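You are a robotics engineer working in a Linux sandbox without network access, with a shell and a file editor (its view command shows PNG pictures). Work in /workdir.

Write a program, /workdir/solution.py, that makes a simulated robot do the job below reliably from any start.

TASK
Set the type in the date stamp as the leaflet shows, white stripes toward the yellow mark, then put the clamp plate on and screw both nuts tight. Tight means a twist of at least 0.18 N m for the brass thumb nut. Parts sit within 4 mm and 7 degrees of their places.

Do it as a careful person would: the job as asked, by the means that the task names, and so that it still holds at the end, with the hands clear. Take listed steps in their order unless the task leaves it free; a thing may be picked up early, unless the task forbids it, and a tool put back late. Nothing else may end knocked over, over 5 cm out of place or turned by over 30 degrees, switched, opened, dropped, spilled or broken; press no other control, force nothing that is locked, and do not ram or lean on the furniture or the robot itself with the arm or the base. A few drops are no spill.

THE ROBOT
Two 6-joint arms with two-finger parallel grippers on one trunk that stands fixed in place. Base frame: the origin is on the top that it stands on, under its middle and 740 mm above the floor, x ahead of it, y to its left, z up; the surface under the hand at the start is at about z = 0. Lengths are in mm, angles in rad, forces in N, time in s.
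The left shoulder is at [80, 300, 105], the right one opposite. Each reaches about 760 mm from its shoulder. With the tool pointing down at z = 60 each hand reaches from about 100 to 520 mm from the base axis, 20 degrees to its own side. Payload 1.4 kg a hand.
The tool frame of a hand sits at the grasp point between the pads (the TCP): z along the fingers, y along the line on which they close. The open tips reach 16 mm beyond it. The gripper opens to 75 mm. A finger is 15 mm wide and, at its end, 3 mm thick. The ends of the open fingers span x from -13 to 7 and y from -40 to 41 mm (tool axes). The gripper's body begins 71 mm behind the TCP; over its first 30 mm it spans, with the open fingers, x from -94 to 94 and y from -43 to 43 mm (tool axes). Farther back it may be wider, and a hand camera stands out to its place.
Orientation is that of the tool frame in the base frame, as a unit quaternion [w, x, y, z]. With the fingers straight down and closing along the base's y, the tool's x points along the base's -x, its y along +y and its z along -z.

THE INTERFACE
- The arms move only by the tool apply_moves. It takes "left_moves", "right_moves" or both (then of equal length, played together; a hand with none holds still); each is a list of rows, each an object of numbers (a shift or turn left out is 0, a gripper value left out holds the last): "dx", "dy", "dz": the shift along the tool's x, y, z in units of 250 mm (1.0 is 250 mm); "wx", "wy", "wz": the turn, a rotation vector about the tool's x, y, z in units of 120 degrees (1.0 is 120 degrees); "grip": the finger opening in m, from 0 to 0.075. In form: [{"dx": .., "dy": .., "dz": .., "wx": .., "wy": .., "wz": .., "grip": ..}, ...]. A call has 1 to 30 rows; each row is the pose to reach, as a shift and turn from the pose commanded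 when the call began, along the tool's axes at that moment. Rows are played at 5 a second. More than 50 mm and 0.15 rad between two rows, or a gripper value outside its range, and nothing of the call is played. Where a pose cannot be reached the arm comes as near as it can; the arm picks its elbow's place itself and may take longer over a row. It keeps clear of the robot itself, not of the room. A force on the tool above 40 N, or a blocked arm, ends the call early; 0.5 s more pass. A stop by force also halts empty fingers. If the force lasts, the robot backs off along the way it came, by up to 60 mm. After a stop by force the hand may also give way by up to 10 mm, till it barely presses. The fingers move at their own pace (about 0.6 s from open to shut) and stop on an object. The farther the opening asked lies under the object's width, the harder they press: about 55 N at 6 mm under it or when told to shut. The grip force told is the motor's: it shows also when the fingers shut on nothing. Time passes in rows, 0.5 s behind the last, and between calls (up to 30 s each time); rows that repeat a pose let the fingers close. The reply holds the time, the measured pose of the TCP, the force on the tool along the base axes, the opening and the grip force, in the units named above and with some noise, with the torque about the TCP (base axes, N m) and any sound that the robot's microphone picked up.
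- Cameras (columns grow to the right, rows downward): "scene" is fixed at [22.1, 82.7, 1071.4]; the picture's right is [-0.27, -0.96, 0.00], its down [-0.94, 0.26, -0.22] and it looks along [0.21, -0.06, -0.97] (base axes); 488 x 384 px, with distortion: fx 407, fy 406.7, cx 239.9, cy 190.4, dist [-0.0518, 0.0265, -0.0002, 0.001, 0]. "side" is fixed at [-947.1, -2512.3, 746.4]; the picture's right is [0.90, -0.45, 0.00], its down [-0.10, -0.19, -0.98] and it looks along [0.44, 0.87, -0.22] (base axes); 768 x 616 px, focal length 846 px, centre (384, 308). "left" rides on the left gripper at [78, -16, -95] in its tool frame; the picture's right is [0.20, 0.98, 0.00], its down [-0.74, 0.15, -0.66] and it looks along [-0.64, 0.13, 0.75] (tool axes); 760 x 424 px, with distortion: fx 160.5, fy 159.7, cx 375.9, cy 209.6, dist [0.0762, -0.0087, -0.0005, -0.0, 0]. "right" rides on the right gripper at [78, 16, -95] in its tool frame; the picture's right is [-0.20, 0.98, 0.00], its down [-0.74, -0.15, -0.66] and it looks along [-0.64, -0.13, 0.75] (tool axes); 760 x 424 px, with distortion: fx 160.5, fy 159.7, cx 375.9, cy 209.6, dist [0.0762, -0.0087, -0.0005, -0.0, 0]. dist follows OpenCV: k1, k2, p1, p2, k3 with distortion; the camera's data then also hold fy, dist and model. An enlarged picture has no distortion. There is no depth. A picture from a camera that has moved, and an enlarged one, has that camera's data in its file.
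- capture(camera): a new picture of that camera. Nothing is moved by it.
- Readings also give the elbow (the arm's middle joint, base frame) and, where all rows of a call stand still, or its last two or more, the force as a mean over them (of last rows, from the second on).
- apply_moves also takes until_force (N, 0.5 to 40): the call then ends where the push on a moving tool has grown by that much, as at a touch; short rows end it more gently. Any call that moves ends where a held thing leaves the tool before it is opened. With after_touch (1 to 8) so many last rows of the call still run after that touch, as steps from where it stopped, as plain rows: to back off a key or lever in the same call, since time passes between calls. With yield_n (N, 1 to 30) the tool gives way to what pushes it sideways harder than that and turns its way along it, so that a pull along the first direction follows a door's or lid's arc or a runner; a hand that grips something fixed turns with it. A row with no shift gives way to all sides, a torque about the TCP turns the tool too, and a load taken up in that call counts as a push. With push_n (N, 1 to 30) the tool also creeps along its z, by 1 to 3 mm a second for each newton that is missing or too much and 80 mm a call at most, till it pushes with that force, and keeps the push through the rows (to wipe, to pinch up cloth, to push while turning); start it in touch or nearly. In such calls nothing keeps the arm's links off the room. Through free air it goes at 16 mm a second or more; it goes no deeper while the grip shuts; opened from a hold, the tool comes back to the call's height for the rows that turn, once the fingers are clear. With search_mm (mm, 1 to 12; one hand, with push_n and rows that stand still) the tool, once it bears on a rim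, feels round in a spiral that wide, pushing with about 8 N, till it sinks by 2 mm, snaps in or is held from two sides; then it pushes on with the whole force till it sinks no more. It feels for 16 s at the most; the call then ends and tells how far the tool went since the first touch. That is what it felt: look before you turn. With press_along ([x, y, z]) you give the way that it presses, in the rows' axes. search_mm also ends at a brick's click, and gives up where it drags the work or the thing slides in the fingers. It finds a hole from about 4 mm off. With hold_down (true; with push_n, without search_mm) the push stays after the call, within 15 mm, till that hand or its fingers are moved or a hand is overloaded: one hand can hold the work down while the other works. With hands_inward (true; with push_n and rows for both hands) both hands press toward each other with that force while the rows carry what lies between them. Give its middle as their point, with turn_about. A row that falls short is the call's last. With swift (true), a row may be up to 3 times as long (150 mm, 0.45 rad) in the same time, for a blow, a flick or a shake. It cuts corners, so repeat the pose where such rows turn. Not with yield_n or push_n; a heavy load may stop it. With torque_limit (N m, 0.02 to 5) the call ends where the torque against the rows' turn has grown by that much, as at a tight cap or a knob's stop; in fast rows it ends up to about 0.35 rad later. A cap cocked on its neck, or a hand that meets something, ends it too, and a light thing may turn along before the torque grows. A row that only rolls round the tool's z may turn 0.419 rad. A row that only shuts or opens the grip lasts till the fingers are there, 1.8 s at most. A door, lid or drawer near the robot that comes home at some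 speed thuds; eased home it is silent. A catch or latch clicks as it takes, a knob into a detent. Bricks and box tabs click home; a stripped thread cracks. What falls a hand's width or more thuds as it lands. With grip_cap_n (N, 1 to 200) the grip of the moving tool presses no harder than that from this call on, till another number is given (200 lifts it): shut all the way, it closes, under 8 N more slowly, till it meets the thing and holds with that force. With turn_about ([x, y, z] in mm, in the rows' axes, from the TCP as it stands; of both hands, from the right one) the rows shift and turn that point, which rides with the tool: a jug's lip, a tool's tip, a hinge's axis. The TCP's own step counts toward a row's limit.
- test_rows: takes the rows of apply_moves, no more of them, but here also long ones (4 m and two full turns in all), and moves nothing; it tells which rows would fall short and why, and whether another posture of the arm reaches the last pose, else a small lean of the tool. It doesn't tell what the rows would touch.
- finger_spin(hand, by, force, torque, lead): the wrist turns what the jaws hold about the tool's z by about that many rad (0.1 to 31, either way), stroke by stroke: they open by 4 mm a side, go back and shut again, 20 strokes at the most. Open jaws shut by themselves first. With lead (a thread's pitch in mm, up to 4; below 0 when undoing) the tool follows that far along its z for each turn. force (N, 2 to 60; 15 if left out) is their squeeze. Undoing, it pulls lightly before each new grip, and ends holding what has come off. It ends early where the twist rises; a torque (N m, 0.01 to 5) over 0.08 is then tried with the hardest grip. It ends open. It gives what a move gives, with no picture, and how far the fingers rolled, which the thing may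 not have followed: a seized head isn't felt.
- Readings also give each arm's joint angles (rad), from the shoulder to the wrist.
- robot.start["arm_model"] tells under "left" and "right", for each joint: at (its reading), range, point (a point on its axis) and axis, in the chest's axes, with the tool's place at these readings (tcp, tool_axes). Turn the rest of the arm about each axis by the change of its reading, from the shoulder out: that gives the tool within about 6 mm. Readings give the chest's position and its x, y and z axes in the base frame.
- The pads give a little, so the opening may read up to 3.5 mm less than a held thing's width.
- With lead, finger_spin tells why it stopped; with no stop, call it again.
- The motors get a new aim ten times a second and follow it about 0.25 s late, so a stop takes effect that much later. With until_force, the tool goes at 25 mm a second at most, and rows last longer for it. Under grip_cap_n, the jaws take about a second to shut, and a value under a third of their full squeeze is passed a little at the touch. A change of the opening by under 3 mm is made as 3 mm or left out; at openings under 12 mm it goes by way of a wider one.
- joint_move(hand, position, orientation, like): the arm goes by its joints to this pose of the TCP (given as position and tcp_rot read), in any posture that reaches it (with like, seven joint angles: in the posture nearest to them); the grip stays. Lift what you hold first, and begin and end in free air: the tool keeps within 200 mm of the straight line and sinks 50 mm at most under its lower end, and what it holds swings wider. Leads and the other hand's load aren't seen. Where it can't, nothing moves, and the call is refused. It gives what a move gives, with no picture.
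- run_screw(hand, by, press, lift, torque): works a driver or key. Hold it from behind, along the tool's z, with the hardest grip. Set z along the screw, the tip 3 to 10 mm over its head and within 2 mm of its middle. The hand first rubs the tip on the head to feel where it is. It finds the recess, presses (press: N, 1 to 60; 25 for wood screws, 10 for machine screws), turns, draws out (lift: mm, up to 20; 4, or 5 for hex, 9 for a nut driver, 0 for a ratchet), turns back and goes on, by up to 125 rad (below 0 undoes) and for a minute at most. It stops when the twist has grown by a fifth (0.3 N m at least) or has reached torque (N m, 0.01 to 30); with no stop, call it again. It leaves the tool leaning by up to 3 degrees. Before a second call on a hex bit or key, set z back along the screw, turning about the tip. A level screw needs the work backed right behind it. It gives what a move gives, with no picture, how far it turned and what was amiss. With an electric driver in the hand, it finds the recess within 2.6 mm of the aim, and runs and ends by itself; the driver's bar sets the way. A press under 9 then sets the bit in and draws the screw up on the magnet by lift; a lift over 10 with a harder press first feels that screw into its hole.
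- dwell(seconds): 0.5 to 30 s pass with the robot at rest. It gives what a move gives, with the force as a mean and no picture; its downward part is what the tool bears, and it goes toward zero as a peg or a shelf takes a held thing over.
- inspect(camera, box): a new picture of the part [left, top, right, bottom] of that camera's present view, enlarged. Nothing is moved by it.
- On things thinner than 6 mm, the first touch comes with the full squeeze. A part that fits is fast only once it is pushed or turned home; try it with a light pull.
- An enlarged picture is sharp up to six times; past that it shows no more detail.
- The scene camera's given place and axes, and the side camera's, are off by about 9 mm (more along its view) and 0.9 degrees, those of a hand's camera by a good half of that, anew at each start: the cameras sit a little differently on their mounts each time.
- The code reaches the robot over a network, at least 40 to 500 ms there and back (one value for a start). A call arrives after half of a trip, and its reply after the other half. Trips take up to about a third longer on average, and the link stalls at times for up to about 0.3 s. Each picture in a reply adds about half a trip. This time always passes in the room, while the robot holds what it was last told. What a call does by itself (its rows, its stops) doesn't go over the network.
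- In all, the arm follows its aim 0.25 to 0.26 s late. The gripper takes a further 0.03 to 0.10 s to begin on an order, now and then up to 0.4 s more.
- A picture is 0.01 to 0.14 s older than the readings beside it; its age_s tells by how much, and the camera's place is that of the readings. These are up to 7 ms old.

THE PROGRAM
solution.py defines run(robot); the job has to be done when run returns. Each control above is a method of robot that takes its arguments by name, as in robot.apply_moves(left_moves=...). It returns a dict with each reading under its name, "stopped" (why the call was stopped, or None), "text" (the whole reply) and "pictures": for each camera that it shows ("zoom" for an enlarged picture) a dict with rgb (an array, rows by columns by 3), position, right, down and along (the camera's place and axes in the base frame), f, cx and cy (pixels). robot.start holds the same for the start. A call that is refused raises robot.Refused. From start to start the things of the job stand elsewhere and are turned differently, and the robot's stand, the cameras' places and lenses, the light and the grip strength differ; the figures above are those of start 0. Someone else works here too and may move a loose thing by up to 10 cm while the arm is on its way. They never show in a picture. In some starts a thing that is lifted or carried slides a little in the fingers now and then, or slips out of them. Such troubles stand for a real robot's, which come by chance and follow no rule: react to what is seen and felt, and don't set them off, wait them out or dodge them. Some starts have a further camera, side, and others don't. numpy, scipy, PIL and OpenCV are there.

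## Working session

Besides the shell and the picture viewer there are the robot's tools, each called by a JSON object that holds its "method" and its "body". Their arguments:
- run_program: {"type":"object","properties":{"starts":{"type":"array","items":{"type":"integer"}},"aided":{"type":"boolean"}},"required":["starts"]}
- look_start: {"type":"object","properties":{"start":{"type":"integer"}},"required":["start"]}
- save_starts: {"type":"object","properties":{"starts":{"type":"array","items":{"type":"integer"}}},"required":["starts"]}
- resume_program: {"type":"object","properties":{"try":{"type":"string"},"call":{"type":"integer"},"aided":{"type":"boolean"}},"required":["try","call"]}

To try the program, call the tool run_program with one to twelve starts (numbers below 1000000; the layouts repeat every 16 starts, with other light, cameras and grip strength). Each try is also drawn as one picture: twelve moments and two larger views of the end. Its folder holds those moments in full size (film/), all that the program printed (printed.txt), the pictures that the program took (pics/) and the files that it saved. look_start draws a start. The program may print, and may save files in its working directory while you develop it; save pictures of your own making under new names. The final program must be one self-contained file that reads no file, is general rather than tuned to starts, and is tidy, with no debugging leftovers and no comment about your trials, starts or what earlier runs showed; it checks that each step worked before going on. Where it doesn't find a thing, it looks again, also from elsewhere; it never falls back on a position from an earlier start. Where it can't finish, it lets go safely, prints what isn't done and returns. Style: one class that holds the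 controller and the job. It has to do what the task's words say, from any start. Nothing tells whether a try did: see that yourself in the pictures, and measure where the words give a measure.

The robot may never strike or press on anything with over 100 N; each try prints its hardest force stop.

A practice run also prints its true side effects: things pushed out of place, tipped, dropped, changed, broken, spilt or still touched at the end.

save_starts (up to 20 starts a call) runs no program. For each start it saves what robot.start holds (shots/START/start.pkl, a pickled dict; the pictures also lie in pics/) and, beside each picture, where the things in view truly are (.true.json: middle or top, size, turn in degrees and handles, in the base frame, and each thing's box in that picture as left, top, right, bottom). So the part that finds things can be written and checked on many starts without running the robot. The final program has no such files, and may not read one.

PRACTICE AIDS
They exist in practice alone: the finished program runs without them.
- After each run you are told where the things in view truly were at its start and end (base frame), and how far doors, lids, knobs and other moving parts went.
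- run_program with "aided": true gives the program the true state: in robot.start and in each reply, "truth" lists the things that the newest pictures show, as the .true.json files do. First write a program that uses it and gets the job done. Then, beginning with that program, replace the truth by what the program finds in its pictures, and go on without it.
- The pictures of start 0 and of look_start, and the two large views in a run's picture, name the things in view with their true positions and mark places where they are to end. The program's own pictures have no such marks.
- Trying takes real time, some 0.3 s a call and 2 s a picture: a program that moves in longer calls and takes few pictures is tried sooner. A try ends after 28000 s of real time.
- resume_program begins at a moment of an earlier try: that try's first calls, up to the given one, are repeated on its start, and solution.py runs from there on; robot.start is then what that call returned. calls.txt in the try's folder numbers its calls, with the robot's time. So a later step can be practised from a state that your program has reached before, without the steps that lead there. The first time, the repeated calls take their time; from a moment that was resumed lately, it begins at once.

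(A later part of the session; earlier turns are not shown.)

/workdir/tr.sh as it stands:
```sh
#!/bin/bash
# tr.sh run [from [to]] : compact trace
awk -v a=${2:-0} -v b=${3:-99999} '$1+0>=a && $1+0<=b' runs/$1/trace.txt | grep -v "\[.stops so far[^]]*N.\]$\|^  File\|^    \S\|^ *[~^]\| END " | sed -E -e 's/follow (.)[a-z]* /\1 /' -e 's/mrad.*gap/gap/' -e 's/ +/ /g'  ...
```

```bash
cd /workdir; W=170 ./tr.sh 057_start157 | grep -n "red year" | head -60; ls runs/057_start157 | head -30; wc -l src/*.py
```

```text
32: 14 p14 0.0 fit red year scene sup 0.98 share 1.00 surp 0.3 [ 0. -0.3 -1.3 -0.3 0.1 -0.7]
33: 14 p14 0.0 fit red year scene sup 0.97 share 1.00 surp 0.3 [ 0.1 1.8 7.7 -0.1 -0.2 0.7]
35: 14 p14 0.0 identify red [152. 75. 12.] red year [152.6 76. -0. -0.1 0. -15.7] 0
62: 34 p28 27.3 fit red year left sup 0.32 share 0.76 surp 11.2 [ 13.1 -15.2 8.9 0.3 0.4 6.1]
64: 34 p28 27.3 fit red year left sup 0.72 share 0.69 surp 1.8 [ 3.5 -1.8 -2.7 0.2 -0.1 0.1]
65: 34 p28 27.3 look left red year True [147.5 68.1 -0. -0.1 0. -15.9] facing 1.0
305: 140 p76 170.8 INSTALL red year call 140 offsets [array([-0.2, -0.3, -0.4, -1.4, 2.4, -2.8]), array([ 0.4, 1.2, -1.5, -0.7, -1.9, -1.6])]
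306: 140 p76 170.8 plan red year ('left', array([ -5. , -0. , 31.5, 0. , 180. , 0. ]), 14)
307: 140 p76 170.8 > pick red year
309: 142 p77 176.8 fit red year left sup 0.99 share 1.00 surp 1.6 [-1.3 -0.4 2.4 -0.9 0.1 -1.2]
310: 142 p77 176.8 fit red year left sup 0.71 share 1.00 surp 1.4 [-4.2 0.1 -2.3 0.7 0.5 0.4]
311: 142 p77 176.8 fit red year left sup 0.71 share 1.00 surp 1.4 [ 4.2 -0.1 -2.3 -0.7 -0.5 0.4]
312: 142 p77 176.8 identify red [153. 59. 12.] red year [150.5 60.6 -0.7 -0.2 0.1 -16. ] 1.0
313: 142 p77 176.8 look left red year True [150.5 60.6 -0.7 -0.2 0.1 -16. ] facing 1.0
315: 144 p78 178.8 fit red year left sup 0.99 share 1.00 surp 0.4 [ 0.1 -0. -0.3 -0.3 0.2 -1.2]
316: 144 p78 178.8 fit red year left sup 0.72 share 1.00 surp 2.6 [-1. 0.3 -0.8 0.6 0.2 1. ]
317: 144 p78 178.8 fit red year left sup 0.72 share 1.00 surp 2.6 [ 1. -0.3 -0.8 -0.6 -0.2 1. ]
318: 144 p78 178.8 identify red [153. 61. 12.] red year [150.5 60.5 -0.7 -0.2 0.1 -16.1] 1.0
319: 144 p78 178.8 look left red year True [150.5 60.5 -0.7 -0.2 0.1 -16.1] facing 1.0
327: 150 p79 186.3 fit red year left sup 0.92 share 0.48 surp 1.0 [ 1.5 -0. 0.2 -0.1 0.3 0.1]
329: 150 p79 186.3 plan red year {'seated': np.True_, 'place': array([-46.5, 15. , 20. , 0. , 0. , 0. ])}
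334: 153 p81 192.2 fit red year left sup 0.92 share 0.47 surp 0.1 [ 0.1 0.1 -0.1 -0.1 0.1 0.1]
337: 154 p81 194.9 miss red year [-6.84 -0.98 26.37 0.11 -0.07 0.3 ]
343: 159 p82 201.0 miss red year [-0.44 0.51 6.42 0.32 -0.06 0.06]
345: 160 p82 202.7 miss red year [ 0.21 0.43 -0.63 -0.04 -0.03 -0.05]
346: 160 p82 202.7 miss red year [ 0.21 0.43 -0.63 -0.04 -0.03 -0.05]
351: 164 p84 205.8 fit red year left sup 0.79 share 0.27 surp 5.3 [-2. 0.2 -0.7 0.6 -1.2 -0.2]
352: 164 p84 205.8 look left red year True [-48.3 15.1 19.4 0.6 -1.2 -0.3] facing 1.0
353: 164 p84 205.8 miss red year [-1.82 0.13 -0.65 0.59 -1.19 -0.25]
615: 305 p126 407.0 fills red year True
623: 305 p126 407.0 miss red year [-1.83 0.1 -0.66 0.67 -1.19 -0.26]
999: 561 p175 972.0 miss red year [-1.83 0.1 -0.67 0.69 -1.19 -0.26]
calls.txt
ck_140.pkl
ck_164.pkl
ck_192.pkl
ck_217.pkl
ck_251.pkl
ck_274.pkl
ck_305.pkl
ck_334.pkl
ck_448.pkl
ck_58.pkl
ck_97.pkl
film
film.png
log.pkl
pics
printed.txt
solution.py
trace.txt
   369 src/a_math.py
   727 src/b_see.py
   411 src/c_move.py
   699 src/d_job.py
   114 src/z_debug.py
  2320 total
```

```bash
cd /workdir; cat src/b_see.py
```

```text
class DateStampJob:
    """The controller (estimating, seeing, moving, planning) and the job that is done with it."""

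    def __init__(self, robot):
        self.robot = robot
        self.random = np.random.default_rng(0)
        self.covariance = np.zeros((0, 0))
        self.nodes = []
        self.lenses = robot.start["pictures"]
        place = self.given_pose(self.lenses["scene"])
        self.cameras = {"scene": self.add_node("scene camera", None, place, 12, 0.013)}
        self.arms = [self.add_arm("left", 1), self.add_arm("right", -1)]
        self.holder = self.add_part("holder", holder_shape(), [])
        lengths = np.array(list(BLOCK_LENGTHS.values()))
        middles = dict(zip(BLOCK_LENGTHS, lengths.cumsum() - (lengths + lengths.sum()) / 2))
        self.blocks = [
            self.add_part(f"{colour} {name} block", block_shape(colour, BLOCK_LENGTHS[name]),
                          [pose((middles[name], y, SLOT_FLOOR))])
            for colour, y in ROWS.items() for name in SETTING_ORDER]
        self.plate = self.add_part("clamp plate", plate_shape(), [pose(HOLDER_TOP * Z)])
        studs = [pose((x, 0, HOLDER_TOP + PLATE_THICKNESS)) for x in (-STUD_X, STUD_X)]
        self.nuts = [self.add_part(f"nut {k}", nut_shape(), studs) for k in (1, 2)]
        for nut in self.nuts:
            vars(nut).update(tight=False, idle_twists=[], small_steps=0, unseen=0)
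        self.parts = [self.holder, *self.blocks, self.plate, *self.nuts]
        # Fixed obstacles: bounding planes and the distance to keep from them.
        self.mast = [(solid(points), 16) for points in MAST]
        self.body = self.mast + [(solid(carry(arm.base, BASE_PLATE)), 3) for arm in self.arms]
        self.fixtures, self.screens = {}, []
        self.leaflet = None
        self.table = None
        self.shift_due = True

    # ------------------------------------------------------------------------- estimating

    def add_state(self, deviations):
        known = len(self.covariance)
        self.covariance = np.pad(self.covariance, (0, len(deviations)))
        self.covariance[known:, known:] = np.diag(np.square(deviations))
        return slice(known, known + len(deviations))

    def add_node(self, name, parent, local, shift_error, turn_error):
        """A frame whose pose on its parent (a part, an arm, or None for the base) is estimated."""
        state = self.add_state(np.repeat([shift_error, turn_error], 3))
        node = Record(name=name, parent=parent, local=local, state=state)
        self.nodes.append(node)
        return node

    def add_part(self, name, shape, places):
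        """A part with its places on the holder; `facing` counts the looks that showed its mark."""
        part = self.add_node(name, None, SAME, 1, 1)
        vars(part).update(shape=shape, places=places, known=False, upset=False, facing=0,
                          failures=[])
        return part

    def add_arm(self, name, side):
        """An arm with the errors of its joint readings, and its camera."""
        ranges = np.delete(self.robot.start["arm_model"][name]["range"], 2, 0)
        lowest, highest = np.sort((ranges.T - JOINT_ZERO) * JOINT_SIGNS[name], 0)
        lowest[2] = -1.08    # the elbow stays bent
        arm = Record(name=name, side=side, base=pose((60, 300 * side, 105)), lowest=lowest,
                     highest=highest, offset=np.zeros(6), drift=np.zeros(6),
                     offsets=self.add_state([0.03] * 6), drifts=self.add_state([0.004] * 6),
                     lag=JOINT_LAG.copy(), rising=np.ones(6, int), astray=True, refusals=[],
                     held=None, width=0, doubts=0)
        self.read(arm, self.robot.start)
        arm.command = arm.reading
        arm.pictured = (arm.reading, arm.rising)
        arm.mount = pose((77.8, -16.1 * side, -95.1))
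        along = unit(np.array([-0.643, 0.1335 * side, 0.7543]))
        right = unit(np.cross(along, Z))
        arm.mount[:3, :3] = np.c_[right, np.cross(along, right), along]
        self.cameras[name] = self.add_node(name + " camera", arm, arm.mount, 4.5, 0.007)
        return arm

    def read(self, arm, reply):
        tool = pose(reply[arm.name + "_position"])
        tool[:3, :3] = Rotation.from_quat(np.roll(reply[arm.name + "_tcp_rot"], -1)).as_matrix()
        arm.reading = arm_joints(arm.base, tool)
        arm.gap, arm.angles = reply[arm.name + "_finger_gap"], reply[arm.name + "_joint angles"]
        arm.twist = reply[arm.name + "_moment"][2]

    @staticmethod
    def posture(arm):
        """The true joint angles as far as they are known."""
        return arm.reading + arm.offset + arm.drift

    def where(self, node):
        """The pose of a part, a camera or an arm's tool in the base frame."""
        if node is None:
            return SAME
        if hasattr(node, "reading"):
            return arm_frames(node.base, self.posture(node))[-1]
        return self.where(node.parent) @ node.local

    def middle(self, part):
        return carry(self.where(part), [part.shape.centre])[0]

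    def sensitivity(self, node):
        """How a node's pose changes with the filter's state."""
        result = np.zeros((6, len(self.covariance)))
        if hasattr(node, "reading"):
            *frames, tool = arm_frames(node.base, self.posture(node))
            columns = [adjoint(inv(frame) @ tool)[:, 3:] @ axis
                       for frame, (_, axis) in zip(frames, LINKS)]
            result[:, node.offsets] = result[:, node.drifts] = np.transpose(columns)
        elif node is not None:
            result = adjoint(node.local) @ self.sensitivity(node.parent)
            if node.state is not None:
                result[:, node.state] += np.eye(6)
        return result

    def expectation(self, part, camera):
        """A part's pose as seen from a camera, with its sensitivity and its covariance."""
        seen = inv(self.where(camera)) @ self.where(part)
        slope = self.sensitivity(part) - adjoint(seen) @ self.sensitivity(camera)
        return seen, slope, slope @ self.covariance @ slope.T

    def loosen(self, part, deviations, forget=False):
        """Add doubt to a part's pose: shifts and turns along and about its parent's axes."""
        if forget:
            self.covariance[part.state] = 0
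            self.covariance[:, part.state] = 0
        axes = np.kron(np.eye(2), part.local[:3, :3])
        self.covariance[part.state, part.state] += axes.T @ np.diag(np.square(deviations)) @ axes

    def attach(self, part, parent, place, deviations):
        """Note that a part now rides on `parent`, at about this pose in the base frame."""
        part.parent, part.local, part.known = parent, inv(self.where(parent)) @ place, True
        self.loosen(part, deviations, forget=True)

    def relabel(self, part, twin):
        """Describe a part by a frame in which it looks the same."""
        part.local = part.local @ twin
        self.covariance[part.state] = adjoint(twin) @ self.covariance[part.state]
        self.covariance[:, part.state] = self.covariance[:, part.state] @ adjoint(twin).T

    def absorb(self, part, camera, fit):
        """The iterated Kalman update with a fitted outline."""
        total = np.zeros(len(self.covariance))
        for _ in range(3):
            seen, slope, spread = self.expectation(part, camera)
            gain = self.covariance @ slope.T @ inv(np.eye(6) + fit.information @ spread)
            innovation = between(seen, fit.seen) + slope @ total
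            step = gain @ (fit.information @ innovation + fit.pull) - total
            total += step
            for node in self.nodes:
                node.local = moved(node.local, step[node.state])
            for arm in self.arms:
                arm.offset, arm.drift = arm.offset + step[arm.offsets], arm.drift + step[arm.drifts]
        self.covariance -= gain @ fit.information @ slope @ self.covariance
        self.covariance = (self.covariance + self.covariance.T) / 2

    def age(self, arm):
        """Sag and backlash change with the posture and with the way that each joint last went."""
        reading, rising = arm.pictured
        travel = norm(arm.reading - reading)
        kept = np.exp(-travel)
        arm.drift = kept * arm.drift
        self.covariance[arm.drifts] *= kept
        self.covariance[:, arm.drifts] *= kept
        self.covariance[arm.drifts, arm.drifts] += np.diag(
            0.004 ** 2 * (1 - kept ** 2 + (rising != arm.rising))
            + min(travel + 0.0005, 0.0015) ** 2)
        arm.pictured = (arm.reading, arm.rising)

    # ----------------------------------------------------------------------------- seeing

    @staticmethod
    def given_pose(picture):
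        result = pose(picture["position"])
        axes = np.c_[picture["right"], picture["down"], picture["along"]]
        result[:3, :3] = Rotation.from_matrix(axes).as_matrix()
        return result

    def lens_pixels(self, name, points):
        """Where points in a camera's frame lie in its plain, distorted picture."""
        lens = self.lenses[name]
        matrix = np.array([[lens["f"], 0, lens["cx"]],
                           [0, lens.get("fy", lens["f"]), lens["cy"]], Z])
        distortion = np.array(lens.get("dist", [0] * 5), float)
        slopes = np.clip(points[:, :2] / np.maximum(points[:, 2:], 1), -2, 2)
        rays = np.c_[slopes, np.ones(len(points))]
        return cv2.projectPoints(rays, np.zeros(3), np.zeros(3), matrix, distortion)[0][:, 0]

    def photo(self, name, points=None, border=0, corner=None):
        """An undistorted picture: of all in view, enlarged round some points, or of one corner."""
        camera = self.cameras[name]
        size = np.array(self.lenses[name]["rgb"].shape[1::-1])
        low, high = np.zeros(2), size
        if corner is not None:
            low = 0.44 * size * corner
            high = low + 0.56 * size
        if points is not None:
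            points = np.vstack([points + step for step in np.r_[np.eye(3), -np.eye(3)] * border])
            pixels = self.lens_pixels(name, carry(inv(self.where(camera)), points)).clip(0, size)
            half = size * np.clip((np.ptp(pixels, axis=0) / size).max(), 1 / 6, 1) / 2
            middle = np.clip((pixels.min(0) + pixels.max(0)) / 2, half, size - half)
            low, high = middle - half, middle + half
        reply = self.robot.inspect(camera=name, box=[int(v) for v in (*low, *high)])
        picture = reply["pictures"]["zoom"]
        arm = camera.parent
        if arm is not None:
            arm.reading = arm_joints(arm.base, self.given_pose(picture) @ inv(arm.mount))
            self.age(arm)
        rgb = cv2.GaussianBlur(picture["rgb"].astype(np.float32), (0, 0), 0.7)
        return Record(name=name, camera=camera, rgb=rgb, f=picture["f"],
                      level=np.percentile(rgb.mean(2), 65), size=np.array(rgb.shape[1::-1]),
                      centre=np.array([picture["cx"], picture["cy"]]))

    @staticmethod
    def pixels(view, points):
        return points[..., :2] / np.maximum(points[..., 2:], 1) * view.f + view.centre

    @staticmethod
    def sample(image, pixels):
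        grid = pixels.reshape(len(pixels), -1, 2).astype(np.float32)
        values = cv2.remap(image, grid, None, cv2.INTER_LINEAR, borderMode=cv2.BORDER_REPLICATE)
        return values.reshape(pixels.shape[:-1] + image.shape[2:])

    def ground(self, view, pixel, height):
        """The point at that height in the base frame which a pixel shows."""
        camera = self.where(view.camera)
        ray = camera[:3, :3] @ np.r_[(pixel - view.centre) / view.f, 1]
        return camera[:3, 3] + ray * (height - camera[2, 3]) / min(ray[2], -1e-3)

    def behind_robot(self, camera, points, margin=0):
        """Which points a camera can't see for the arms, its own fingers or the mast."""
        eye = self.where(camera)[:3, 3]
        rays, lengths = unit(points - eye), norm(points - eye, axis=1)
        hidden = np.zeros(len(points), bool)
        for planes, _ in self.mast:
            hidden |= entry(planes, eye, points, margin) < 1
        for arm in self.arms:
            centres, radii = self.spheres(arm, self.posture(arm), arm.gap)
            if camera.parent is arm:
                keep = (norm(centres - eye, axis=1) > radii + 55) & (radii > 20)
                centres, radii = centres[keep], radii[keep]
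                to_tool = inv(self.where(arm))
                for side, sections in itertools.product((-1, 1), (FINGER[:3], FINGER[2:])):
                    planes = solid(finger_points(sections, side, arm.gap))
                    hidden |= entry(planes @ to_tool, eye, points, 1.2) < 1
            along = rays @ (centres - eye).T
            near = ((centres - eye) ** 2).sum(1) - along ** 2 < (radii + margin) ** 2
            hidden |= (near & (along > 0) & (along < lengths[:, None])).any(1)
        return hidden

    def behind_leaflet(self, camera, points):
        """Which points a camera can't see for the leaflet or the wall at its back."""
        eye = self.where(camera)[:3, 3]
        return np.any([entry(planes, eye, points) < 1 for planes in self.screens], 0)

    def hidden(self, part, camera, points):
        """Which points are covered, or stand against something of the part's own colour."""
        if part.name == "fingertips":
            return np.zeros(len(points), bool)
        eye = self.where(camera)[:3, 3]
        hidden = self.behind_robot(camera, points) | self.behind_leaflet(camera, points)
        for other in self.parts:
            if other.known and other is not (self.holder if part.name == "stud" else part):
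                to_other = inv(self.where(other))
                limit = np.inf if other.shape.colour == part.shape.colour else 1
                margin = -2 if other is self.holder and part is self.plate else 0.8
                for planes in other.shape.solids:
                    hidden |= entry(planes @ to_other, eye, points, margin) < limit
        return hidden

    def outline(self, part, view, seen):
        """The points of a part's outline that a picture should show if it has this pose."""
        shape, eye = part.shape, inv(seen)[:, 3]
        keep = (shape.face @ eye > 0) != (shape.other_face @ eye > 0)
        point, kind = shape.point[keep], shape.kind[keep]
        across = np.cross(unit(point - eye[:3]), shape.stride[keep])
        out = unit(across) * np.sign((across * shape.outward[keep]).sum(1))[:, None]
        point = point + shape.rounding * out
        probe = point + 0.7 * out
        free = np.all([entry(planes, eye[:3], probe) == np.inf for planes in shape.solids], 0)
        in_camera = carry(seen, point)
        pixel = self.pixels(view, in_camera)
        keep = ((free | (kind != shape.colour)) & (in_camera[:, 2] > 15)
                & (pixel > 4).all(1) & (pixel < view.size - 5).all(1))
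        scale = view.f / np.maximum(in_camera[:, 2], 1)
        weight = np.minimum(norm(across, axis=1) * scale / 4, 1) * [EDGE_KINDS[k][2] for k in kind]
< truncated lines 284-474 >
... a part that is supposed to rest at about this place."""
        seen = inv(self.where(view.camera)) @ place
        slope = adjoint(seen) @ self.sensitivity(view.camera)
        axes = np.kron(np.eye(2), place[:3, :3])
        deviations = (PERCH_DOUBT * self.perched(part, place)
                      + (error, error, 0.5, 0.01, 0.01, error / part.shape.radius))
        spread = axes.T @ np.diag(np.square(deviations)) @ axes
        ray = np.r_[unit(inv(seen)[:3, 3]), 0, 0, 0]
        doubt = slope @ self.covariance @ slope.T
        spread[3:, 3:] += doubt[3:, 3:]
        return self.fit(part, view, seen, spread + 2 * np.outer(ray, ray) * np.trace(doubt[:3, :3]))

    def accept_guess(self, part, view, place, fit):
        """Take over a fit that was made from a guess; a part that has moved begins afresh."""
        seen, _, spread = self.expectation(part, view.camera)
        twin = min(spins(2), key=lambda twin: norm(between(seen, fit.seen @ twin)[3:]))
        if part in self.nuts:
            twin = twin @ pose(turn=between(fit.seen @ twin, seen)[5] * Z)
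        fit.seen, turn = fit.seen @ twin, adjoint(twin)
        fit.information, fit.pull = turn @ fit.information @ turn.T, turn @ fit.pull
        offset = between(seen, fit.seen)
        doubt = spread + inv(fit.information + np.diag(np.repeat([0.01, 30], 3)))
        if not part.known or offset @ inv(doubt) @ offset > 25:
            for other in self.loose():
                if norm(self.where(other)[:3, 3] - place[:3, 3]) < 12:
                    other.known = False
            deviations = PERCH_DOUBT * self.perched(part, place) + (40, 40, 0.4, 0.004, 0.004, 0.3)
            self.attach(part, None, place @ twin, deviations)
            part.facing = 0
        self.absorb(part, view.camera, fit)
        self.read_mark(part, view)

    def loose(self):
        return [part for part in self.parts if part.known and part.parent is None]

    def whole(self, view, blob, colour):
        """Whether a blob is neither cut by the picture's border nor partly covered."""
        rim = blob.rim + 2.5 * blob.scale * unit(blob.rim - blob.middle + 1e-6)
        if (rim < 1).any() or (rim > view.size - 2).any():
            return False
        height = 55 if self.fallen(colour) else 6
        points = np.array([self.ground(view, pixel, height) for pixel in rim])
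        eye = self.where(view.camera)[:3, 3]
        covers = [part.shape.solids[0] @ inv(self.where(part))
                  for part in self.parts if part.known and part.shape.colour != colour]
        covered = any((entry(planes, eye, points, -3) < 1).any() for planes in covers)
        margin = 16 if view.name == "scene" else 3
        return not covered and not self.behind_robot(view.camera, points, margin).any()

    def identify(self, view, blob, colour):
        """Make out which part a blob is, and take its pose; gives the part or None."""
        if not self.whole(view, blob, colour):
            return None
        parts = [part for part in self.parts
                 if part.shape.colour == colour and (part.parent is None or not part.known)]
        if colour == "brass":    # the nuts are alike: it is one that was near, else a missing one
            parts.sort(key=lambda nut: norm(self.middle(nut) - blob.spot) if nut.known else 45)
            del parts[1:]
        trials = []
        for misfit, part, place in self.guesses(view, blob, parts)[:3]:
            fit = self.try_guess(part, view, place, 1.5) if misfit < 2.5 else None
            if self.convincing(fit) and fit.share > 0.55 and fit.support > 0.75:
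                unlikely = 0.2 * (place[2, 2] < 0.9 and not part.upset)
                if place[2, 2] < -0.9:    # upside down, a nut shows the same edges and its hub
                    unlikely += -0.15 if part in self.nuts else 0.05
                trials.append((fit.support - 0.1 * misfit - unlikely, part, place, fit))
        if not trials:
            return None
        _, part, place, fit = max(trials, key=lambda trial: trial[0])
        self.accept_guess(part, view, place, fit)
        return part

    def scan(self, view, template, cell, yaws):
        """The places on the table at which a template of greyness and darkness matches best."""
        xs, ys = np.arange(-400, 1150, cell), np.arange(-950, 1000, cell)
        floor = np.stack(np.meshgrid(xs, ys, [0.0], indexing="ij"), -1)[:, :, 0]
        layers = {}
        for z in sorted({0, *template[:, 2]}):
            points = (floor + z * Z).reshape(-1, 3)
            in_camera = carry(inv(self.where(view.camera)), points)
            pixels = self.pixels(view, in_camera)
            shown = (in_camera[:, 2] > 20) & (pixels > 0).all(1) & (pixels < view.size - 1).all(1)
            shown[shown] = ~(self.behind_robot(view.camera, points[shown], 10)
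                             | self.behind_leaflet(view.camera, points[shown]))
            rgb = np.log(self.sample(view.rgb, pixels.reshape(len(xs), -1, 2)) + 8)
            looks = np.stack([rgb[..., 2] - rgb[..., 0], -rgb.mean(2)], -1)
            shown = shown.reshape(looks.shape[:2])
            if z == 0:
                ahead = norm(floor[..., :2] - (280, 50), axis=2) < 320
                table = np.median(looks[shown & ahead], axis=0)
            looks = np.clip((looks - table - (0.08, 0.45)) / (0.06, 0.25), -1, 1)
            grey, dark = np.moveaxis(looks, -1, 0)
            layers[z] = np.stack([np.minimum(grey, -dark), dark]).astype(np.float32) * shown
        rim = int(np.ceil(norm(template[:, :2], axis=1).max() / cell))
        total = np.zeros((len(yaws), len(xs) - 2 * rim, len(ys) - 2 * rim), np.float32)
        for sums, yaw in zip(total, yaws):
            cells = np.rint(carry(pose(turn=yaw * Z), template[:, :3])[:, :2] / cell).astype(int)
            for (i, j), (z, *weights) in zip(rim + cells, template[:, 2:]):
                for layer, weight in zip(layers[z], weights):
                    if weight:
                        sums += np.float32(weight) * layer[i:i + sums.shape[0], j:j + sums.shape[1]]
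        found, near = [], int(50 / cell)
        for _ in range(4):
            k, i, j = np.unravel_index(total.argmax(), total.shape)
            found.append((total[k, i, j] / abs(template[:, 3:]).sum(),
                          pose((xs[i + rim], ys[j + rim], 0), yaws[k] * Z)))
            total[:, max(i - near, 0):i + near, max(j - near, 0):j + near] = -np.inf
        return found

    def find_leaflet(self, view):
        """Find the leaflet, which stands with its back to a wall; tells how well it matched."""
        yaws = np.radians(np.arange(-210, 31, 3))
        score, place = self.scan(view, leaflet_template(), 10, yaws)[0]
        if self.leaflet is None or score > self.leaflet.score:
            self.leaflet = Record(score=score, seen=inv(self.where(view.camera)) @ place)
        return self.leaflet.score

    def map_room(self):
        """Fence off the leaflet, the wall behind it, and all that is well aside of the things."""
        camera = self.where(self.cameras["scene"])
        place = camera @ self.leaflet.seen
        # The camera's pose is corrected as time goes on; the leaflet stays on the table.
        ray = (place - camera)[:3, 3]
        place = pose(camera[:3, 3] - ray * camera[2, 3] / ray[2],
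                     np.arctan2(place[1, 0], place[0, 0]) * Z)
        self.fixtures["leaflet"] = (solid(LEAFLET) @ inv(place), 12)
        for slant in (-0.05, 0.05):    # the leaflet may stand a little askew
            self.fixtures["wall", slant] = (np.array([[slant, -1, 0, 102]]) @ inv(place), 12)
        self.screens = [solid(LEAFLET) @ inv(place), np.array([[0, -1, 0, 95]]) @ inv(place)]
        things = [carry(self.where(part), part.shape.corners) for part in self.loose()]
        points = np.vstack([carry(place, box((-190, 190), [-100], [0])), [0, 0, 0],
                            *(arm.base[:3, 3] for arm in self.arms), *things])
        self.table = solid(np.vstack([points * (1, 1, 0) + z * Z for z in (-900, 900)]))
        for name, way in (("left side", -place[:3, 0]), ("right side", place[:3, 0])):
            self.fixtures[name] = (np.r_[-way, (points @ way).max() + 150][None], 5)

    def confirm(self, name, part, place):
        """Fit the holder or the plate about where its template matched."""
        view = self.photo(name, carry(place, part.shape.corners), 25)
        eye = self.where(view.camera)[:3, 3]
        trials = []
        for height, tilt in PERCHES:
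            guess = pose((eye - place[:3, 3]) * height / eye[2]) @ place @ pose(turn=tilt)
            perched = self.perched(part, guess)
            fit = self.try_guess(part, view, guess, 4) if perched or height == 0 else None
            if self.convincing(fit) and fit.share > 0.45 and fit.support > 0.72 + 0.06 * perched:
                trials.append((guess, fit))
        if trials:
            self.accept_guess(part, view, *max(trials, key=lambda trial: trial[1].support))

    def discover(self, name):
        """Take a closer look at all that a camera shows and that isn't accounted for."""
        if not self.holder.known and self.holder.facing:
            self.holder.known = self.follow_holder(name, 5)
        view = self.photo(name)
        for part, weights in ((self.plate, (0, 1)), (self.holder, (1, 0))):
            if not part.known:
                bare = all(other.parent is not part for other in self.parts)
                template = slab_template(part.shape.top, weights, bare)
                for score, place in self.scan(view, template, 5, np.radians(range(0, 180, 4))):
                    if score > 0.42 and not part.known:
                        self.confirm(name, part, place)
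        corners = [(0, 0), (0, 1), (1, 0), (1, 1)] if name == "scene" else []
        for corner in [None, *corners]:
            if all(part.known for part in self.blocks + self.nuts):
                break
            view = view if corner is None else self.photo(name, corner=corner)
            for blob, colour in self.strangers(view):
                if self.whole(view, blob, colour):
                    self.notice(self.photo(name, blob.spot[None], 50))

    def strangers(self, view):
        """The blobs where no part of their colour, nor the yellow mark, is known to be."""
        for colour in SMALL_PART_COLOURS:
            alike = [part for part in self.parts if part.shape.colour == colour]
            alike += [self.holder] * (colour == "brass" and not self.fallen(colour))
            for blob in self.blobs(view, colour):
                eye = self.where(view.camera)[:3, 3]
                bounds = [part.shape.bounds @ inv(self.where(part)) for part in alike if part.known]
                if all(entry(planes, eye, blob.spot[None], 2)[0] == np.inf for planes in bounds):
                    yield blob, colour

    def notice(self, view):
        """Make out the strangers in a picture."""
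        for blob, colour in self.strangers(view):
            self.identify(view, blob, colour)

    def register(self, name):
        """Line a camera up roughly, by the shift that brings most of its blobs onto known parts."""
        view = self.photo(name)
        pairs = [(part, blob) for colour in SMALL_PART_COLOURS for blob in self.blobs(view, colour)
                 for part in self.loose() if part.shape.colour == colour and blob.scale > 0.35
                 and norm((blob.spot - self.where(part)[:3, 3])[:2]) < 75
                 and self.whole(view, blob, colour)]
        if not pairs:
            return
        centres = np.array([self.middle(part) for part, _ in pairs])
        shifts = np.array([self.ground(view, blob.middle, centre[2]) - centre
                           for (_, blob), centre in zip(pairs, centres)])
        slack = 8 + 0.08 * norm(centres[:, None] - centres, axis=2)
        agree = norm(shifts[:, None] - shifts, axis=2) < slack
        for k in np.flatnonzero(agree[np.argmax(agree.sum(1) - norm(shifts, axis=1) / 40)]):
            part, blob = pairs[k]
            seen, _, spread = self.expectation(part, view.camera)
            centre = carry(seen, [part.shape.centre])[0]
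            ray = unit(np.r_[(blob.middle - view.centre) / view.f, 1])
            step = np.r_[seen[:3, :3].T @ (ray * (ray @ centre) - centre), 0, 0, 0]
            across = np.pad(np.eye(3) - np.outer(ray @ seen[:3, :3], ray @ seen[:3, :3]), (0, 3))
            if step @ inv(spread + 16 * np.eye(6)) @ step < 14:
                fit = Record(seen=moved(seen, step), information=across / 16, pull=0)
                self.absorb(part, view.camera, fit)

    def close_up(self, name, part, border=10):
        """A picture enlarged round a part, with a border for the doubt about its place."""
        doubt = np.trace(self.expectation(part, self.cameras[name])[2][:3, :3]) ** 0.5
        return self.photo(name, carry(self.where(part), part.shape.corners), border + 2 * doubt)

    def look(self, name, part):
        """Picture a part and refine its pose; tells whether it was made out."""
        if self.perched(part, self.where(part)):
            self.loosen(part, PERCH_DOUBT / 3)
        view = self.close_up(name, part)
        colour = part.shape.colour
        if part.parent is None and colour in SMALL_PART_COLOURS:
            for blob in sorted(self.blobs(view, colour),
                               key=lambda blob: norm(blob.spot - self.where(part)[:3, 3]))[:2]:
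                if self.identify(view, blob, colour) is part:
                    return True
        return part.known and self.track(part, view)

    def follow_holder(self, name, shift):
        """Refine the holder's pose, as it may have slid; once the plate is on, that shows it."""
        self.loosen(self.holder, shift * np.array([1, 1, 0, 0, 0, 0.007]))
        shown = self.plate if self.plate.parent is self.holder else self.holder
        return self.track(shown, self.close_up(name, shown))

    def fills(self, block, view):
        """Whether a block's colour shows where it should stand; None if that place is hidden."""
        half = block.shape.corners[:, 0].max() - 2
        points = box(np.linspace(-half, half, 9), (-5, 0, 5), (16, 22, 28))
        points = carry(self.where(block), points)
        pixels = self.pixels(view, carry(inv(self.where(view.camera)), points))
        inside = ((pixels > 0) & (pixels < view.size)).all(1)
        clear = inside & ~self.hidden(block, view.camera, points)
        if clear.sum() < 10:
            return None
        coloured = tints(self.sample(view.rgb, pixels[clear]), view.level)[block.shape.colour]
        return bool(coloured.mean() > 0.2)

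    def find_fingertips(self, arm):
        """The fingertips in a hand's picture show how its camera sits."""
        tips = Record(name="fingertips", parent=arm, local=SAME, state=None,
                      shape=fingertip_shape(arm.gap))
        return self.track(tips, self.close_up(arm.name, tips, 0))
```

```bash
cd /workdir; sed -n 284,474p src/b_see.py
```

```text
        whole = weight[free | (kind != shape.colour)].sum()
        probe = carry(self.where(view.camera) @ seen, probe[keep])
        keep[keep] = ~self.hidden(part, view.camera, probe)
        normal = (out @ seen[:3, :3].T)[keep, :2]
        scale = scale[keep] / norm(normal, axis=1)
        slope = np.c_[out, np.cross(point, out)][keep] * scale[:, None]
        if shape.colour == "brass":
            slope[:, 5] = 0
        return Record(pixel=pixel[keep], normal=unit(normal), slope=slope, scale=scale,
                      kind=kind[keep], weight=weight[keep], share=weight[keep].sum() / whole)

    def edge_scores(self, view, outline, reach):
        """Along each outline point's normal: how clear an edge is at each pixel, and just where."""
        steps = np.arange(-reach - 3, reach + 4)
        normal = outline.normal[:, None, None]
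        grid = (outline.pixel[:, None, None] + normal * steps[:, None, None]
                + normal[..., ::-1] * [1, -1] * np.array([[-2], [0], [2]]))
        profile = self.sample(view.rgb, grid).mean(2)
        drop = profile[:, :-4] + profile[:, 1:-3] - profile[:, 3:-1] - profile[:, 4:]
        drop /= 2 * view.level
        inside = tints(profile[:, :-6], view.level)
        strength = np.zeros(drop.shape[:2])
        allowed = np.ones((len(drop), 2 * reach + 1), bool)
        for kind, (mix, clear, _) in EDGE_KINDS.items():
            rows = outline.kind == kind
            strength[rows] = (drop[rows] @ mix if mix else norm(drop[rows], axis=2)) / clear
            if kind == "rim":
                strength[rows] = np.hypot(strength[rows], drop[rows] @ (-0.9, 0, 1.1) / 0.05)
            if kind in inside:
                allowed[rows] = inside[kind][rows]
        before, here, after = strength[:, :-2], strength[:, 1:-1], strength[:, 2:]
        peak = allowed & (here >= before) & (here > after) & (here > 0.35)
        exact = steps[3:-3] + 0.5 * (before - after) / np.minimum(before - 2 * here + after, -1e-9)
        return np.where(peak, here / (here + 0.7), 0).astype(np.float32), np.where(peak, exact, 0)

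    def rough_fit(self, part, view, seen, spread):
        """Search the likely poses for the one whose outline meets most edges."""
        outline = self.outline(part, view, seen)
        if len(outline.pixel) < 12:
            return seen
        wander = np.sqrt(((outline.slope @ spread) * outline.slope).sum(1).mean())
        reach = int(np.clip(4 * wander + 4, 8, 110))
        scores = self.edge_scores(view, outline, reach)[0]
        weight = 60 * outline.weight / outline.weight.sum()
        mean, cover, firmness = np.zeros(6), 1.5 * spread, inv(spread)
        for blur in np.geomspace(max(wander / 2.5, 1.5), 1.2, 8):
            table = np.minimum(cv2.GaussianBlur(scores, (0, 1), blur) * 2.5 * blur, 0.8)
            steps = mean + self.random.normal(size=(700, 6)) @ np.linalg.cholesky(cover).T
            columns = np.clip(np.rint(steps @ outline.slope.T).astype(int) + reach, 0, 2 * reach)
            merit = table[np.arange(len(table)), columns] @ weight
            merit -= (steps @ firmness * steps).sum(1) / 4
            best = steps[np.argsort(-merit)[:30]]
            mean, cover = best[:10].mean(0), 1.3 * np.cov(best.T) + 0.05 * cover
        return moved(seen, mean)

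    def fit(self, part, view, expected, spread):
        """Fit a part's outline to a picture, near the pose expected; None if it doesn't show."""
        spread = spread + np.diag(np.repeat([0.3, 0.003], 3) ** 2)
        seen, firmness = self.rough_fit(part, view, expected, spread), inv(spread)
        for tolerance in (4, 2.5, 1.5, 1):
            outline = self.outline(part, view, seen)
            if outline.weight.sum() < 8:
                return None
            scores, places = self.edge_scores(view, outline, 12)
            width = tolerance * np.hypot(0.7, 0.2 * outline.scale)
            best = (scores / (1 + (places / width[:, None] / 1.5) ** 4)).argmax(1)
            score, miss = (table[np.arange(len(best)), best] for table in (scores, places))
            trust = (score > 0) * outline.weight / (0.3 ** 2 + (0.15 * outline.scale) ** 2)
            trust *= min(1, 20 / outline.weight.sum())
            step = np.zeros(6)
            for _ in range(3):
                error = miss - outline.slope @ step
                weighted = outline.slope.T * trust / (1 + (error / width) ** 2) ** 2
                information = weighted @ outline.slope
                step = np.linalg.solve(information + firmness,
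                                       weighted @ miss - firmness @ between(expected, seen))
            seen = moved(seen, step)
        error = miss - outline.slope @ step
        offset = between(expected, seen)
        support = np.average((score > 0) & (abs(error) < 1.5 * width), weights=outline.weight)
        return Record(seen=seen, information=information, pull=weighted @ error, outline=outline,
                      share=outline.share, support=support, surprise=offset @ firmness @ offset)

    @staticmethod
    def convincing(fit, support=0.62):
        """Whether enough of the outline shows, lies on edges, and is near where it was expected."""
        return fit is not None and fit.support > support and fit.share > 0.12 and fit.surprise < 30

    def track(self, part, view):
        """Refine a part's pose from a picture; tells whether it is where it was thought to be."""
        seen, _, spread = self.expectation(part, view.camera)
        fits = [self.fit(part, view, seen @ guess, spread) for guess in part.shape.guesses]
        # Little may show of the windows of a plate that has fallen against something.
        dim = part is self.plate and part.upset and part.parent is not self.holder
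        fits = [fit for fit in fits if self.convincing(fit, 0.42 if dim else 0.62)]
        if not fits:
            return False
        self.absorb(part, view.camera, max(fits, key=lambda fit: fit.support * fit.share ** 0.3))
        self.read_mark(part, view)
        return True

    def read_mark(self, part, view):
        """See on which long side the stripe or yellow mark is, and count that side as -y."""
        mark, place = part.shape.mark, self.where(part)
        if mark is None:
            return
        seen = inv(self.where(view.camera)) @ place
        eye = inv(seen)[:3, 3]
        side = np.sign(eye[1])
        heights = [mark.plain, *(mark.z + mark.height * np.linspace(-0.75, 0.75, 7))]
        xs = np.linspace(-mark.half, mark.half, 15)
        points = np.array([box(xs, [side * mark.y], [z]) for z in heights])
        pixels = self.pixels(view, carry(seen, points))
        hidden = self.hidden(part, view.camera, carry(place, points).reshape(-1, 3))
        inside = ((pixels > 2) & (pixels < view.size - 3)).all(2)
        clear = (inside & ~hidden.reshape(inside.shape)).all(0)
        if abs(eye[1]) < mark.y or clear.sum() < 7:
            return
        lengthwise = unit(pixels[-1, -1] - pixels[-1, 0])
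        thickness = abs((pixels[-2, 7] - pixels[2, 7]) @ (lengthwise[::-1] * [1, -1]))
        lines = np.median(np.log(self.sample(view.rgb, pixels[:, clear]) + 8) @ mark.mix, axis=1)
        contrast = lines[1:].max() - lines[0]
        if contrast > 0.5 and thickness > 3:
            part.facing -= 2 * side
        elif contrast < 0.2 and thickness > 6 and abs(unit(eye)[1]) > 0.3:
            part.facing += side
        if part.facing < 0 and part.parent not in self.arms:
            part.facing *= -1
            self.relabel(part, pose(turn=np.pi * Z))

    def remoteness(self, point):
        """How far a point is from the foot of the nearer arm."""
        return min(norm((point - arm.base[:3, 3])[:2]) for arm in self.arms)

    def blobs(self, view, colour):
        """Patches of a colour that are about as large as a block or a nut, and within reach."""
        mask = tints(view.rgb, view.level)[colour].astype(np.uint8)
        eye = self.where(view.camera)[:3, 3]
        join = 2 * int(1.5 * view.f / norm(eye - self.ground(view, view.size / 2, 12)) + 1) + 1
        mask = cv2.morphologyEx(mask, cv2.MORPH_CLOSE, np.ones((join, join), np.uint8))
        found = []
        for contour in cv2.findContours(mask, cv2.RETR_EXTERNAL, cv2.CHAIN_APPROX_SIMPLE)[0]:
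            rim = cv2.convexHull(contour)[:, 0].astype(float)
            middle = (rim.min(0) + rim.max(0)) / 2
            spot = self.ground(view, middle, 12)
            scale = view.f / carry(inv(self.where(view.camera)), [spot])[0, 2]
            area = (cv2.contourArea(contour) + cv2.arcLength(contour, True) / 2) / scale ** 2
            in_reach = self.remoteness(spot) < 830 and spot[0] > -130
            printed = entry(self.fixtures["leaflet"][0], eye, spot[None], -8)[0] < 1
            if 70 < area < 6000 and in_reach and not printed:
                found.append(Record(rim=rim, middle=middle, spot=spot, scale=scale))
        return found

    def perched(self, part, place):
        """Whether a part that may have fallen would be so near other things as to lie on them."""
        if part.parent is not None or not part.upset:
            return False
        points = carry(place, part.shape.point[::3])
        return self.room(points, np.zeros(len(points)), [part]) < 12

    def fallen(self, colour):
        return any(part.upset and part.parent is None and part.shape.colour == colour
                   for part in self.parts)

    def guesses(self, view, blob, parts):
        """Which parts, resting how, would look like the blob: (misfit, part, pose), best first."""
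        fan = ring(1, 0)[:, :2]
        extent = (blob.rim @ fan.T).max(0) + 0.5
        to_camera = inv(self.where(view.camera))
        result = []
        for part in parts:
            shape = part.shape
            for (floor, _), rest in itertools.product(PERCHES[:1 + 2 * part.upset], shape.rests):
                places = pose(floor * Z) @ spins(48) @ rest
                height = carry(places[0], [shape.centre])[0, 2]
                places[:, :2, 3] += self.ground(view, blob.middle, height)[:2]
                pixels = self.pixels(view, carry(to_camera @ places, shape.corners))
                excess = extent - (pixels @ fan.T).max(1) - shape.rounding * blob.scale
                shift = excess @ fan * 2 / len(fan)
                excess -= shift @ fan.T
                excess -= np.clip(excess.mean(1, keepdims=True), -1.5, 1.5)
                misfit = excess.std(1) / blob.scale + abs(excess.mean(1)) / blob.scale / 2
                best = misfit.argmin()
                places[best, :3, 3] += (self.ground(view, blob.middle + shift[best], height)
                                        - self.ground(view, blob.middle, height))
                if floor == 0 or self.perched(part, places[best]):
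                    result.append((misfit[best] + 0.8 * (rest[2, 2] < 0.9), part, places[best]))
        return sorted(result, key=lambda guess: guess[0])

    def try_guess(self, part, view, place, error):
        """Fit a part that is supposed to rest at about this place."""
```

```bash
cd /workdir; W=170 ./tr.sh 057_start157 | sed -n 1,70p; cat runs/057_start157/printed.txt | tail -30
```

```text
 1 p1 0.0 leaflet 0.8606417580098497 [ 490. -70. -0. -0. -0. -138.]
 1 p1 0.0 > search
 1 p1 0.0 > discover scene
 3 p3 0.0 fit clamp plate scene sup 0.97 share 1.00 surp 3.6 [ 8.7 3.5 19.1 0.9 0.4 -0.5]
 4 p4 0.0 fit holder scene sup 0.99 share 0.81 surp 10.8 [ 0.8 4.1 -16.1 -0.1 0. 5.3]
 5 p5 0.0 fit red day scene sup 0.93 share 1.00 surp 1.7 [-0.4 -1.9 -6.7 -0.9 0.2 -2. ]
 5 p5 0.0 fit red day scene sup 0.93 share 1.00 surp 1.3 [-0.3 3.2 13.7 -0.7 -0. 1.9]
 5 p5 0.0 identify red [474. 143. 12.] red day [468.6 156. -0. -0.1 -0. 42.9] 0
 5 p5 0.0 identify brass [450. 206. 12.] None None None
 6 p6 0.0 identify blue [299. -10. 12.] None None None
 6 p6 0.0 fit blue word scene sup 1.00 share 1.00 surp 1.0 [ 5.6 -0.4 -16.1 0.5 -0. -0.3]
 6 p6 0.0 fit blue word scene sup 0.77 share 1.00 surp 1.6 [-7.6 0.1 18.2 0.4 0.1 0.3]
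 6 p6 0.0 fit blue year scene sup 0.81 share 1.00 surp 11.2 [ 1.4 0.2 -10.1 -0.4 0.1 -0.4]
 6 p6 0.0 identify blue [185. -96. 12.] blue word [180.7 -89.7 -0.1 -0.1 0.1 89.6] 0
 7 p7 0.0 identify red [160. 75. 12.] None None None
 7 p7 0.0 fit nut 1 scene sup 0.96 share 1.00 surp 0.6 [ 1.2 -3.2 -15.4 0. 0.1 0. ]
 7 p7 0.0 fit nut 1 scene sup 0.45 share 1.00 surp 0.4 [-2. -0.8 10.6 0. 0.1 -0. ]
 7 p7 0.0 fit nut 1 scene sup 0.45 share 1.00 surp 7.0 [-2.8 -1.5 -4.5 0.4 -0. 0. ]
 7 p7 0.0 identify brass [ 54. 103. 12.] nut 1 [ 52.2 102.2 -0. 0. -0. -0. ] 0
 9 p9 0.0 fit blue month scene sup 0.97 share 1.00 surp 0.8 [ -2.5 -1.7 -11.3 -0.2 -0.4 0.5]
 9 p9 0.0 fit blue month scene sup 0.82 share 1.00 surp 1.2 [ 2.3 0.1 6.1 0.4 -0.2 -0.3]
 9 p9 0.0 fit blue day scene sup 0.59 share 1.00 surp 3.8 [-24.5 -2.6 5.8 5.8 0.1 0. ]
 9 p9 0.0 identify blue [303. -1. 12.] blue month [300. 2. -0. -0.1 -0.1 68.1] 0
 11 p11 0.0 fit red word scene sup 1.00 share 1.00 surp 2.0 [-0. -0.4 -2. -0.6 -0.4 2.6]
 11 p11 0.0 fit red word scene sup 0.89 share 1.00 surp 2.1 [-0.5 -0.5 -0.3 -0.7 0.2 -2.5]
 11 p11 0.0 identify red [461. 490. 12.] red word [458. 487.2 -0. 0.3 -0.1 -42.4] 0
 11 p11 0.0 identify blue [358. 385. 12.] None None None
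 12 p12 0.0 fit blue day scene sup 0.99 share 1.00 surp 1.5 [ 0.8 0.7 -10.5 -0.2 -0.3 -3.7]
 12 p12 0.0 fit blue day scene sup 0.89 share 1.00 surp 1.4 [ 0.7 -0.1 5.4 -0.3 0.3 3.7]
 12 p12 0.0 identify blue [356. 380. 12.] blue day [356.5 382.4 -0. -0.1 -0.1 -78.9] 0
 12 p12 0.0 identify blue [398. 314. 12.] None None None
 14 p14 0.0 fit red year scene sup 0.98 share 1.00 surp 0.3 [ 0. -0.3 -1.3 -0.3 0.1 -0.7]
 14 p14 0.0 fit red year scene sup 0.97 share 1.00 surp 0.3 [ 0.1 1.8 7.7 -0.1 -0.2 0.7]
 14 p14 0.0 fit red day scene sup 0.92 share 1.00 surp 17.8 [-19.4 77.1 -7.1 0.3 0.6 -0.3]
 14 p14 0.0 identify red [152. 75. 12.] red year [152.6 76. -0. -0.1 0. -15.7] 0
 15 p15 0.0 > park left 0
 17 p15 12.8 l [273.3 301. 181.8] err [-0.5 1. 2.2] gap 75.0 F [1.3, 0.2, 3.1] M -0.03
 17 p15 12.8 > park right 0
 19 p15 15.9 r [ 237.2 -179.7 178.6] err [ 0.7 -0.4 -1. ] gap 75.0 F [-1.6, -3.7, -4.3] M -0.05
 19 p15 15.9 > discover scene
 21 p17 15.9 identify blue [409. 297. 12.] None None None
 21 p17 15.9 fit nut 2 scene sup 0.93 share 1.00 surp 0.0 [-0.1 0.2 -2.6 -0. -0.1 0. ]
 21 p17 15.9 fit nut 2 scene sup 0.40 share 1.00 surp 0.1 [-0.2 -0.9 -3.6 0. -0. -0. ]
 21 p17 15.9 fit nut 2 scene sup 0.50 share 1.00 surp 5.7 [ 2.8 1.2 -2.8 -2.1 -0.3 -0. ]
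 21 p17 15.9 identify brass [439. 215. 12.] nut 2 [439.4 214.5 -0. 0. 0. -0. ] 0
 24 p20 15.9 fit red month scene sup 1.00 share 1.00 surp 0.4 [-0.2 0.1 -1.4 0.1 0.2 -1.9]
 24 p20 15.9 fit red month scene sup 0.98 share 1.00 surp 1.2 [-0.5 -0.2 0.7 -0.4 -0.3 2. ]
 24 p20 15.9 fit red day scene sup 0.54 share 1.00 surp 3.6 [-14.5 0.9 1.9 0.6 -0.1 -0.4]
 24 p20 15.9 identify red [207. 381. 12.] red month [207.1 380.7 -0. -0. 0.1 13.1] 0
 26 p22 15.9 > park left 1.1
 27 p22 23.1 l [166.1 116.3 174.7] err [-0.3 1.8 -4.9] gap 75.0 F [1.4, 1.4, -1.2] M -0.05
 27 p22 23.1 > park right -0.5
 27 p22 23.1 > discover scene
 30 p25 23.1 fit blue year scene sup 0.89 share 1.00 surp 1.4 [ 1.1 0.3 -11. 0.3 0.4 -1.7]
 30 p25 23.1 fit blue year scene sup 0.76 share 1.00 surp 6.7 [27.4 1.5 5.3 1. -0.9 -0.2]
 30 p25 23.1 fit blue year scene sup 0.77 share 1.00 surp 6.7 [-27.3 -1.5 5.3 -1. 0.9 -0.2]
 30 p25 23.1 identify blue [402. 310. 12.] blue year [401.4 310.4 -0. 0.1 -0.1 -46.8] 0
 30 p25 23.1 > visit 75
 31 p25 27.3 l [299.8 339.8 134.4] err [ 1. -0.5 -0.8] gap 75.0 F [-0.5, -1.3, -1.7] M 0.08
 32 p26 27.3 fit fingertips left sup 0.87 share 1.00 surp 8.8 [ 9.2 -4.1 -7.5 0.4 0.2 -0.3]
 33 p27 27.3 register left [array([ 1.7, 0.4, -0.8, -0.8, 1.9, -0.6])] [-9. 3.9 7.7]
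 34 p28 27.3 fit red year left sup 0.32 share 0.76 surp 11.2 [ 13.1 -15.2 8.9 0.3 0.4 6.1]
 34 p28 27.3 identify red [141. 47. 12.] None None None
 34 p28 27.3 fit red year left sup 0.72 share 0.69 surp 1.8 [ 3.5 -1.8 -2.7 0.2 -0.1 0.1]
 34 p28 27.3 look left red year True [147.5 68.1 -0. -0.1 0. -15.9] facing 1.0
 35 p29 27.3 fit red word left sup 0.81 share 1.00 surp 1.8 [-2. -3.5 -2.2 -0.2 0.5 1.9]
 35 p29 27.3 fit red word left sup 0.52 share 1.00 surp 1.7 [ 2.6 -3.7 2.4 0.3 0.5 -1.9]
 35 p29 27.3 identify red [459. 485. 12.] red word [455.6 484.5 -0.1 0.4 -0.1 -42.6] 2.0
 35 p29 27.3 look left red word True [455.6 484.5 -0.1 0.4 -0.1 -42.6] facing 2.0
 36 p30 27.3 fit blue day left sup 0.93 share 1.00 surp 0.8 [-0. -0.2 0.2 -0.1 -0.2 -3.3]
Trouble: the red day block isn't where it was.
The type is set and both nuts are tight.
sim 972 s, wall 1397 s, 561 calls
```

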